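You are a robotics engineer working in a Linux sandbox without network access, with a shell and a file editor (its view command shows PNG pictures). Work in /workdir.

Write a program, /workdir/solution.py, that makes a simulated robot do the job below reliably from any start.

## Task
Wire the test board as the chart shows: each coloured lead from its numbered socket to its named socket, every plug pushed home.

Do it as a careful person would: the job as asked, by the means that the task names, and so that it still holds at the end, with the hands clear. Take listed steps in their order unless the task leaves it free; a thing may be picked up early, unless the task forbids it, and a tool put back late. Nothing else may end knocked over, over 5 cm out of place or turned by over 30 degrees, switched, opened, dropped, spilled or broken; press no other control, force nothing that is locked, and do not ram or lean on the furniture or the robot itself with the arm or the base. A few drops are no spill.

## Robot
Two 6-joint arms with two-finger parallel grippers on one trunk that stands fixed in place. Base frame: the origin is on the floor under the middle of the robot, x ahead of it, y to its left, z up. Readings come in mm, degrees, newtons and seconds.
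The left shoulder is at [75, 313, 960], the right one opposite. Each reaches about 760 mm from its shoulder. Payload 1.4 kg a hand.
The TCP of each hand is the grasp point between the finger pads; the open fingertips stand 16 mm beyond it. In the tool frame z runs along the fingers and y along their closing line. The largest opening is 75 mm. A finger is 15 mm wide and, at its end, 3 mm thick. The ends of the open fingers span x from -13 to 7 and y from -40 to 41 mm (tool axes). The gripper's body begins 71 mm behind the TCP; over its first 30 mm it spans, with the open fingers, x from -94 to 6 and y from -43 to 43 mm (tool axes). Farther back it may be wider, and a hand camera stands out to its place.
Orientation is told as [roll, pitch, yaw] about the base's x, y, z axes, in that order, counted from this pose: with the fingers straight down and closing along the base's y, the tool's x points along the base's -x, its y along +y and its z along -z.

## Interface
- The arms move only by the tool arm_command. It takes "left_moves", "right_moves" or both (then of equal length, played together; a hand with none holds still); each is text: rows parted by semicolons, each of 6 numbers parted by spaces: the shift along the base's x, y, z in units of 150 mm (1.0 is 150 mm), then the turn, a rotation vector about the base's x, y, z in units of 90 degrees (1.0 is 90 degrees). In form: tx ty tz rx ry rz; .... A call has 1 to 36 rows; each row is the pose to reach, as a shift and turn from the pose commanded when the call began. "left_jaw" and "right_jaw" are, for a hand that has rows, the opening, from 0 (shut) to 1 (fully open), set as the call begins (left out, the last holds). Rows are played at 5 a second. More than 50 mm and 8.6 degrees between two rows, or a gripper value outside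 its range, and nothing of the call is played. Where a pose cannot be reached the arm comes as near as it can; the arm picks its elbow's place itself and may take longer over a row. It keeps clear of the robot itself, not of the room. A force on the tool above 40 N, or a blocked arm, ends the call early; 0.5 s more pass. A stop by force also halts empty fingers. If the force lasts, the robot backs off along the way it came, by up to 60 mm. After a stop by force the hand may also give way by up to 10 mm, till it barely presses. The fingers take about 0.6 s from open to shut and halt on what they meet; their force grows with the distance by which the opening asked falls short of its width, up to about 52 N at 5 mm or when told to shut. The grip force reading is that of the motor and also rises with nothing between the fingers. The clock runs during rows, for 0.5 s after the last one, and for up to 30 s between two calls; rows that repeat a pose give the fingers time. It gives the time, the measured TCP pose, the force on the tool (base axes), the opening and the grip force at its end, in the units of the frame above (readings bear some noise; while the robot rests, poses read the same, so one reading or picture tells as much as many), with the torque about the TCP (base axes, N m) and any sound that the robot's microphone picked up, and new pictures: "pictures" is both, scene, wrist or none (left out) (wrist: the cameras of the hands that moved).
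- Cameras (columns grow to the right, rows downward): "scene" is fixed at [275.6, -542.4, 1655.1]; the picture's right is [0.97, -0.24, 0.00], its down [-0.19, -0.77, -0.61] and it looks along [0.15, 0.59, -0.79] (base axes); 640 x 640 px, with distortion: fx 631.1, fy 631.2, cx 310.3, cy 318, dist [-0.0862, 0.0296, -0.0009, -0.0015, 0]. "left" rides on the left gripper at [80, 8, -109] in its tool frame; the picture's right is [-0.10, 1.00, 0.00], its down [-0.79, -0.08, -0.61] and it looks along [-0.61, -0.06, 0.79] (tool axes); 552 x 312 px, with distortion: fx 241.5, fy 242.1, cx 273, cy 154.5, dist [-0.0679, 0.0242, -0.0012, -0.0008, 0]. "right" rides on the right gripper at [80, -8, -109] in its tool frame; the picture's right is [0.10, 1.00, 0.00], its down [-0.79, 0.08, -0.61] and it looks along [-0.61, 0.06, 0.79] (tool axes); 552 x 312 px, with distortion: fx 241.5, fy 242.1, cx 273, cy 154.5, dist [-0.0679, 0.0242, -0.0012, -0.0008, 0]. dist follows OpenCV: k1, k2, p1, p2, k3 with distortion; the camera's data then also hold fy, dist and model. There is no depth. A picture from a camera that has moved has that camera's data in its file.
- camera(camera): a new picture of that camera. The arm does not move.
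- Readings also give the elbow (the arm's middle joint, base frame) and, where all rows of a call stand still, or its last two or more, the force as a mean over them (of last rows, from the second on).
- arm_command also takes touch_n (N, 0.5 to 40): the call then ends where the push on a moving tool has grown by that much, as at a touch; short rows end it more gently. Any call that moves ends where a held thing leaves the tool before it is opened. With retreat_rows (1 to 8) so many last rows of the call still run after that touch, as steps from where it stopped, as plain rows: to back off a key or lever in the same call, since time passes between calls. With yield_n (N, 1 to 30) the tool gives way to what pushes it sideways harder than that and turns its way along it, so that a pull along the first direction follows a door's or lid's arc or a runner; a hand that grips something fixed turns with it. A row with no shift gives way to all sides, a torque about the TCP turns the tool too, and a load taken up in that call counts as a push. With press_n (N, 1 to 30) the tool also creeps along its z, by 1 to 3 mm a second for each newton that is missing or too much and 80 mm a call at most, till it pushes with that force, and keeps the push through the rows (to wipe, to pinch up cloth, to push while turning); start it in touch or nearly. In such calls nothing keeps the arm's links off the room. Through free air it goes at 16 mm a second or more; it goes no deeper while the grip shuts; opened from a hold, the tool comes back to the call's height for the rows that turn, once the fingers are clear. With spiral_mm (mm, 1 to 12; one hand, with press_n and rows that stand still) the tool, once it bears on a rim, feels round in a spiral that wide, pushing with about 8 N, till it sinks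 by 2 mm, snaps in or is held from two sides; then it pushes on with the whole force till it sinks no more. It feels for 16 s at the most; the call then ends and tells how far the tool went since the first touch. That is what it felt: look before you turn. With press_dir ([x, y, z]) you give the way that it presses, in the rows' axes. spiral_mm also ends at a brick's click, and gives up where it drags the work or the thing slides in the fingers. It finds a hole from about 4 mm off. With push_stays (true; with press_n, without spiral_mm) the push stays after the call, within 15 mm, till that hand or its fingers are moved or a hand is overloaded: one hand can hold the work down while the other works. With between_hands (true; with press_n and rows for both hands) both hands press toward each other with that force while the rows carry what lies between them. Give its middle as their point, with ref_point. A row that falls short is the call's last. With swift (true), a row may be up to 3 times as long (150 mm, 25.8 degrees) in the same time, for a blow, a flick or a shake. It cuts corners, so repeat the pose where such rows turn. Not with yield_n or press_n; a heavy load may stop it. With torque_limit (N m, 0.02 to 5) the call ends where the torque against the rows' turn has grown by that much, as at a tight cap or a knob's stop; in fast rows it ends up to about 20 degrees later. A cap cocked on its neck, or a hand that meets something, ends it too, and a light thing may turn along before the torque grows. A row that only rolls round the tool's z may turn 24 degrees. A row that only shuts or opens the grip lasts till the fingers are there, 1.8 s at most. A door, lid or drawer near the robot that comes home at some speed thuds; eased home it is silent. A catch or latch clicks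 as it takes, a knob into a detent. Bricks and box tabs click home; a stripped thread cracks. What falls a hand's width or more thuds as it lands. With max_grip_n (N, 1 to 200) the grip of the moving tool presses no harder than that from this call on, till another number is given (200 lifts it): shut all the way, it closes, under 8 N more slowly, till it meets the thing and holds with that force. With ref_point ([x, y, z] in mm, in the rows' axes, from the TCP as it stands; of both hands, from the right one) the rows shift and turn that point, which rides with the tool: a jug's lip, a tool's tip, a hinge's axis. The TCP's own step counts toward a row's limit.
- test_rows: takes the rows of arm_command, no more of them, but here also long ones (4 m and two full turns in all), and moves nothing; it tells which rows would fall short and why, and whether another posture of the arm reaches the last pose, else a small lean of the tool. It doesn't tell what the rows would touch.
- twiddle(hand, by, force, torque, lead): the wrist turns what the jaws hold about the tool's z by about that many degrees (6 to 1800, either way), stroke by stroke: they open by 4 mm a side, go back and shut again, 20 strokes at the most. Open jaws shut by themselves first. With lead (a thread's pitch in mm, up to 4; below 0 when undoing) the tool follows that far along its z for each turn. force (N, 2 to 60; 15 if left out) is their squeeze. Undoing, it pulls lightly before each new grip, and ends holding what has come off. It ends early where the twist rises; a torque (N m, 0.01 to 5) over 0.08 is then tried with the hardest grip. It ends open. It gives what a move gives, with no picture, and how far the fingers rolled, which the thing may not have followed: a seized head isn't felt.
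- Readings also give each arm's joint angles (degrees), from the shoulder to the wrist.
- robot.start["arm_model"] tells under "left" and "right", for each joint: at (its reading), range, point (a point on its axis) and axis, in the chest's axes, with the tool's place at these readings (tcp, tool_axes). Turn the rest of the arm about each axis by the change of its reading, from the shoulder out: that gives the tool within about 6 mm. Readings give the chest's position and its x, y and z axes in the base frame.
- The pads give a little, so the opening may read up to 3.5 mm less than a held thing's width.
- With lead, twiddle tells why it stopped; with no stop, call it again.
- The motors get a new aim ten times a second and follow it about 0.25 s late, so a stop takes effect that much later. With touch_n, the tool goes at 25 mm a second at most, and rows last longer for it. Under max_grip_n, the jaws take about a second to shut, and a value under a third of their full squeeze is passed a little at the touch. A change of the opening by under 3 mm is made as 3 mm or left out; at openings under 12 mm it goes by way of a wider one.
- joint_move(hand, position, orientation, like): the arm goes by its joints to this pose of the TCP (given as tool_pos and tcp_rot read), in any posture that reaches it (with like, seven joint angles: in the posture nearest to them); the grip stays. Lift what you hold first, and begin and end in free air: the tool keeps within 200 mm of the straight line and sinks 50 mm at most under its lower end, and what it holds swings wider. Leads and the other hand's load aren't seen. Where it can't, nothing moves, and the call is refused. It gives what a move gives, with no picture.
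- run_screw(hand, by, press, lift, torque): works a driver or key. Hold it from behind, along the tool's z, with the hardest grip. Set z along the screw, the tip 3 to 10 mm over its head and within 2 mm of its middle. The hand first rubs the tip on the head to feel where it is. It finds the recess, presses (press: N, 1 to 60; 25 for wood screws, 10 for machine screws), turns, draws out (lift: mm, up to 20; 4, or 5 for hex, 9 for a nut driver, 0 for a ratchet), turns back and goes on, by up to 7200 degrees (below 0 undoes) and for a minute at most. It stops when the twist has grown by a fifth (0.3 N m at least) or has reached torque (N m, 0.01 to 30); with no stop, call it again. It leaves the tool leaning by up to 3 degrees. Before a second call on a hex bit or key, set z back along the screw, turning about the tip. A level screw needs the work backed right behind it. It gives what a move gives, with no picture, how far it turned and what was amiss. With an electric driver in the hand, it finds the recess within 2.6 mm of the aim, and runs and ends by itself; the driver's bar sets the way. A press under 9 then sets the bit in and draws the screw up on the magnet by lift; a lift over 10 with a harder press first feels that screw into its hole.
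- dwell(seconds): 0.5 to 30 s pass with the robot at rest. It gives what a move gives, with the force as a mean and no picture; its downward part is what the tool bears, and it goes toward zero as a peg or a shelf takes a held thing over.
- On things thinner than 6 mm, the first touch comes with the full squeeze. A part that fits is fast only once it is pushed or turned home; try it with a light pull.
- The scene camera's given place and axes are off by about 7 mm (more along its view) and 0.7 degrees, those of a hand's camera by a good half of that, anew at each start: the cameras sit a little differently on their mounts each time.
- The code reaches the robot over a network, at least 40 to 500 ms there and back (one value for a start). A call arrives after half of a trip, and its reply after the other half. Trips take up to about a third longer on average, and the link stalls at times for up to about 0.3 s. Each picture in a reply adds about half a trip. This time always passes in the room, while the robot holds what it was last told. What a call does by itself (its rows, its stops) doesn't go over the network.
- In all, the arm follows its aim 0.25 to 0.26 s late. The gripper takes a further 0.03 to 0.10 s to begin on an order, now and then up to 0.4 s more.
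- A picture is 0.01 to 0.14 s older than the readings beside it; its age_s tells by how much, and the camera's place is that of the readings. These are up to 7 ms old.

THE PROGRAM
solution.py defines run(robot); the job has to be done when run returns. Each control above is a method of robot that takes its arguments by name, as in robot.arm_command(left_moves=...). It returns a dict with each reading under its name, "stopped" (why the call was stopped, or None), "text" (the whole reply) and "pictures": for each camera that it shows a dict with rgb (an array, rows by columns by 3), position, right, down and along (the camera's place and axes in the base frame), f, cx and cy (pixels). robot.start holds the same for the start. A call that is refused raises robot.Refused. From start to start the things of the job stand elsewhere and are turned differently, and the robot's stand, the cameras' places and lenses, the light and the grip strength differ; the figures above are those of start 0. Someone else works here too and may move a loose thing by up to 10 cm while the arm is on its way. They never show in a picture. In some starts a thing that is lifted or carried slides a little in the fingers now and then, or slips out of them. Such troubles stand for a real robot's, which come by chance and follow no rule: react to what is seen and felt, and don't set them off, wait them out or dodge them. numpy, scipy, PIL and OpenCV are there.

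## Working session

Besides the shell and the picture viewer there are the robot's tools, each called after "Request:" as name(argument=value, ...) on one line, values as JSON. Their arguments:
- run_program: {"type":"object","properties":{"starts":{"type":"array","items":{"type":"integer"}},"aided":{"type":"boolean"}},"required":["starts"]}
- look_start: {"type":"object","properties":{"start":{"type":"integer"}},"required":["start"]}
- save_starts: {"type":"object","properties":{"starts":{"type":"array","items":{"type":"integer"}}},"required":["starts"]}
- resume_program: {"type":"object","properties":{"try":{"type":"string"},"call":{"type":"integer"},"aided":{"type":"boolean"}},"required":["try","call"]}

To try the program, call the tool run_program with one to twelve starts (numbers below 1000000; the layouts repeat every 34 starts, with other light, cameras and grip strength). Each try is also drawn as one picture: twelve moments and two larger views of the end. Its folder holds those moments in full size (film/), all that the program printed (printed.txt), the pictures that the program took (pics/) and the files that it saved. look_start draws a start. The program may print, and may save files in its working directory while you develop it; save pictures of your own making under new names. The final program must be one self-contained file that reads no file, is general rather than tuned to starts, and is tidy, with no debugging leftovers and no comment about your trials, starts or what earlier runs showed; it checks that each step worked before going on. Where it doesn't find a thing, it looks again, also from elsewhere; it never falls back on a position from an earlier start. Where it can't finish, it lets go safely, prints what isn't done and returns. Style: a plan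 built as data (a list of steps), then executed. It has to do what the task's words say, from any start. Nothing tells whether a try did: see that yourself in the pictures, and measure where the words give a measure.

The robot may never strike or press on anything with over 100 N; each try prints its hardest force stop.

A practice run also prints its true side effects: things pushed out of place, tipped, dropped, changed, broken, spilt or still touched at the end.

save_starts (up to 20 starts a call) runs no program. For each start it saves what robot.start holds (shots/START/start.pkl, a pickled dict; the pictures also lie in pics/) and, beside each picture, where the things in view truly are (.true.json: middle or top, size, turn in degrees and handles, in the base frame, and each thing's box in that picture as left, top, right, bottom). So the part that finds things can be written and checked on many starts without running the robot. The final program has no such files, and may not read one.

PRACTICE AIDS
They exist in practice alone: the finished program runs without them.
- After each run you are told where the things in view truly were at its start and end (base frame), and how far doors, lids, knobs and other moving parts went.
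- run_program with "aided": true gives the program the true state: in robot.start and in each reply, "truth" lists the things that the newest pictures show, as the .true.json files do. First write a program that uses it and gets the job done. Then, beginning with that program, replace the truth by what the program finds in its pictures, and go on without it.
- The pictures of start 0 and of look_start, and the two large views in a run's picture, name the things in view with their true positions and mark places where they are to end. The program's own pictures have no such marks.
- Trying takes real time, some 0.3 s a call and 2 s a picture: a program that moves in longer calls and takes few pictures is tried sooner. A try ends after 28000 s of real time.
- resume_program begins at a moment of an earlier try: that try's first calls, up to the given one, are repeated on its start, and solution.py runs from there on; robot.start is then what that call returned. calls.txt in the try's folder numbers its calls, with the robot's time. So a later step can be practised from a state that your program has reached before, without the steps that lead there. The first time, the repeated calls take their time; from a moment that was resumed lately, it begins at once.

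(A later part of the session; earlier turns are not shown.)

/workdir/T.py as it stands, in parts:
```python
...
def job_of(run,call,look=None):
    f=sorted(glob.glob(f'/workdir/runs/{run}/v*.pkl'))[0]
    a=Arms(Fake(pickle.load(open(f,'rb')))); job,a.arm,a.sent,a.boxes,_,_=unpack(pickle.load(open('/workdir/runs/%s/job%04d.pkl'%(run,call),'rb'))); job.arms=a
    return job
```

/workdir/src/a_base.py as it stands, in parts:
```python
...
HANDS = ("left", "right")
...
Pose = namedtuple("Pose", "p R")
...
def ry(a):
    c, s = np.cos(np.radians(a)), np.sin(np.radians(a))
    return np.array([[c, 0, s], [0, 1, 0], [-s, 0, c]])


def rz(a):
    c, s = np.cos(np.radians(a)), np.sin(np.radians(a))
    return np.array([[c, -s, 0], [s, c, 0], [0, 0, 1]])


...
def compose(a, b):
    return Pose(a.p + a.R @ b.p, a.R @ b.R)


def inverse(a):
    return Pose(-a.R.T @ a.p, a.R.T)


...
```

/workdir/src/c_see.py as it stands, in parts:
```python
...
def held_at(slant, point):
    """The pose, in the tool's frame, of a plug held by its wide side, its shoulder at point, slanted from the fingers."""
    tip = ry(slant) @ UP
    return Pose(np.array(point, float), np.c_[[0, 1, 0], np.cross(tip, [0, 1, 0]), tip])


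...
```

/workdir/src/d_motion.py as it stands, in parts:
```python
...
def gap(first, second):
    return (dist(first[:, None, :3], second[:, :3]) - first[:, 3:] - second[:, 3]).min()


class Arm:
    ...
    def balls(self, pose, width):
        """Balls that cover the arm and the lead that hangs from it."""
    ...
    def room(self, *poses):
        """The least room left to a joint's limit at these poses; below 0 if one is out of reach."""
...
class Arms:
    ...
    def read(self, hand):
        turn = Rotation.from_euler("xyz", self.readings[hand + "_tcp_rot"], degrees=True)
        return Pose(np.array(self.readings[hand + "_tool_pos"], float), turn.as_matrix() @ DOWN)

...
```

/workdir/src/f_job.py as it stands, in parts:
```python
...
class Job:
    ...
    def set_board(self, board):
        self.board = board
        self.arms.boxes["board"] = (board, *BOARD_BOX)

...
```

View /workdir/v/m1.png

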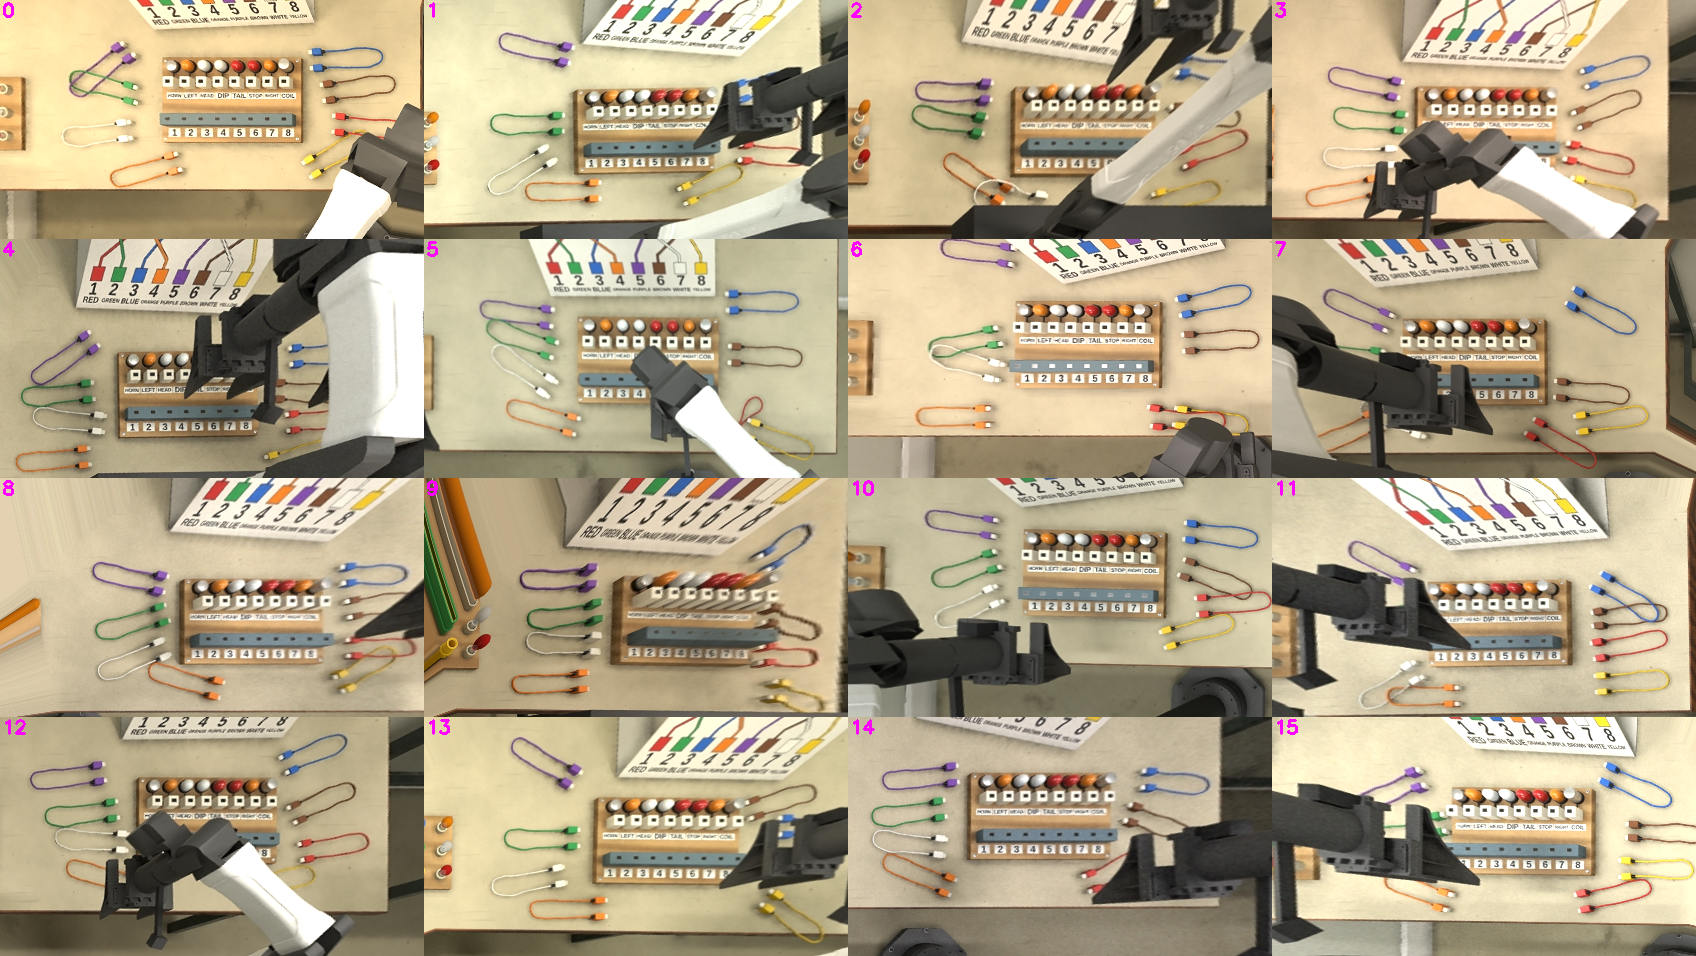

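View /workdir/v/m3.png

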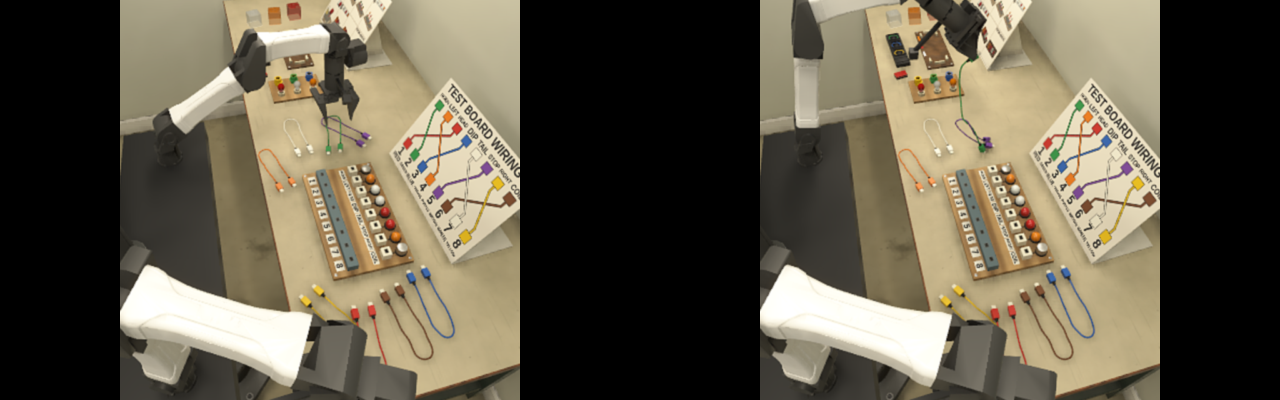

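```bash
cd /workdir
cat > t.py <<'E'
exec(open('T.py').read())
job=job_of('027_start0',44); arms=job.arms
for h in HANDS: arms.readings[h+'_gripper_width']=20
def hold(s,z,pt): 
    R=held_at(s,[0,0,0]).R; return Pose(np.array(pt,float)-R@[0,0,z],R)
hA=hold(50,-19,[-3,0,10])
A,B='left','right'
del arms.boxes['chart']
for bx,by in ((360,100),(490,20)):
  job.set_board(Pose(np.array([bx,by,755.]),np.eye(3)))
  for sB in (-65,-90,-110,70,90,115):
    hB=hold(sB,3,[-3,0,11]); flip=Pose(np.zeros(3),rz(180 if sB>0 else 0))
    out=[]
    for el in (90,60,30,0,-30,-60,-90):
        row=''
        for az in ((0,45,90,135,180,225,270,315) if abs(el)<90 else (0,)):
            best=-99
            for roll in range(0,360,20):
                R=rz(az)@ry(-90-el)@rz(roll)
                for p in ((430,20,960),(450,0,1040),(400,0,1000)):
                    pl=Pose(np.array(p,float),R); a=compose(pl,inverse(hA)); b=compose(compose(pl,flip),inverse(hB))
                    best=max(best,min(arms.arm[A].room(a),arms.arm[B].room(b)))
            row+='.' if best<3 else str(min(9,int(best/5)))
        out.append(row)
    arms.readings['left_gripper_width']=24
    ba,bb=arms.arm[A].balls(a,24),arms.arm[B].balls(b,15)
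    print(bx,sB,out,'palm gap %.0f'%gap(ba[12:21],bb[12:21]))
  break
E
python3 t.py
```

```text
360 -65 ['4', '..1462..', '...37...', '...25...', '........', '........', '.'] palm gap 57
360 -90 ['.', '..241...', '...33...', '...22...', '........', '........', '.'] palm gap 112
360 -110 ['.', '...0....', '...3....', '...2....', '........', '........', '.'] palm gap 139
360 70 ['5', '.33873..', '...38...', '...25...', '........', '........', '.'] palm gap 39
360 90 ['3', '.4564...', '...33...', '...23...', '........', '........', '.'] palm gap 77
360 115 ['.', '.323....', '.0.3....', '...2....', '........', '........', '.'] palm gap 119
```

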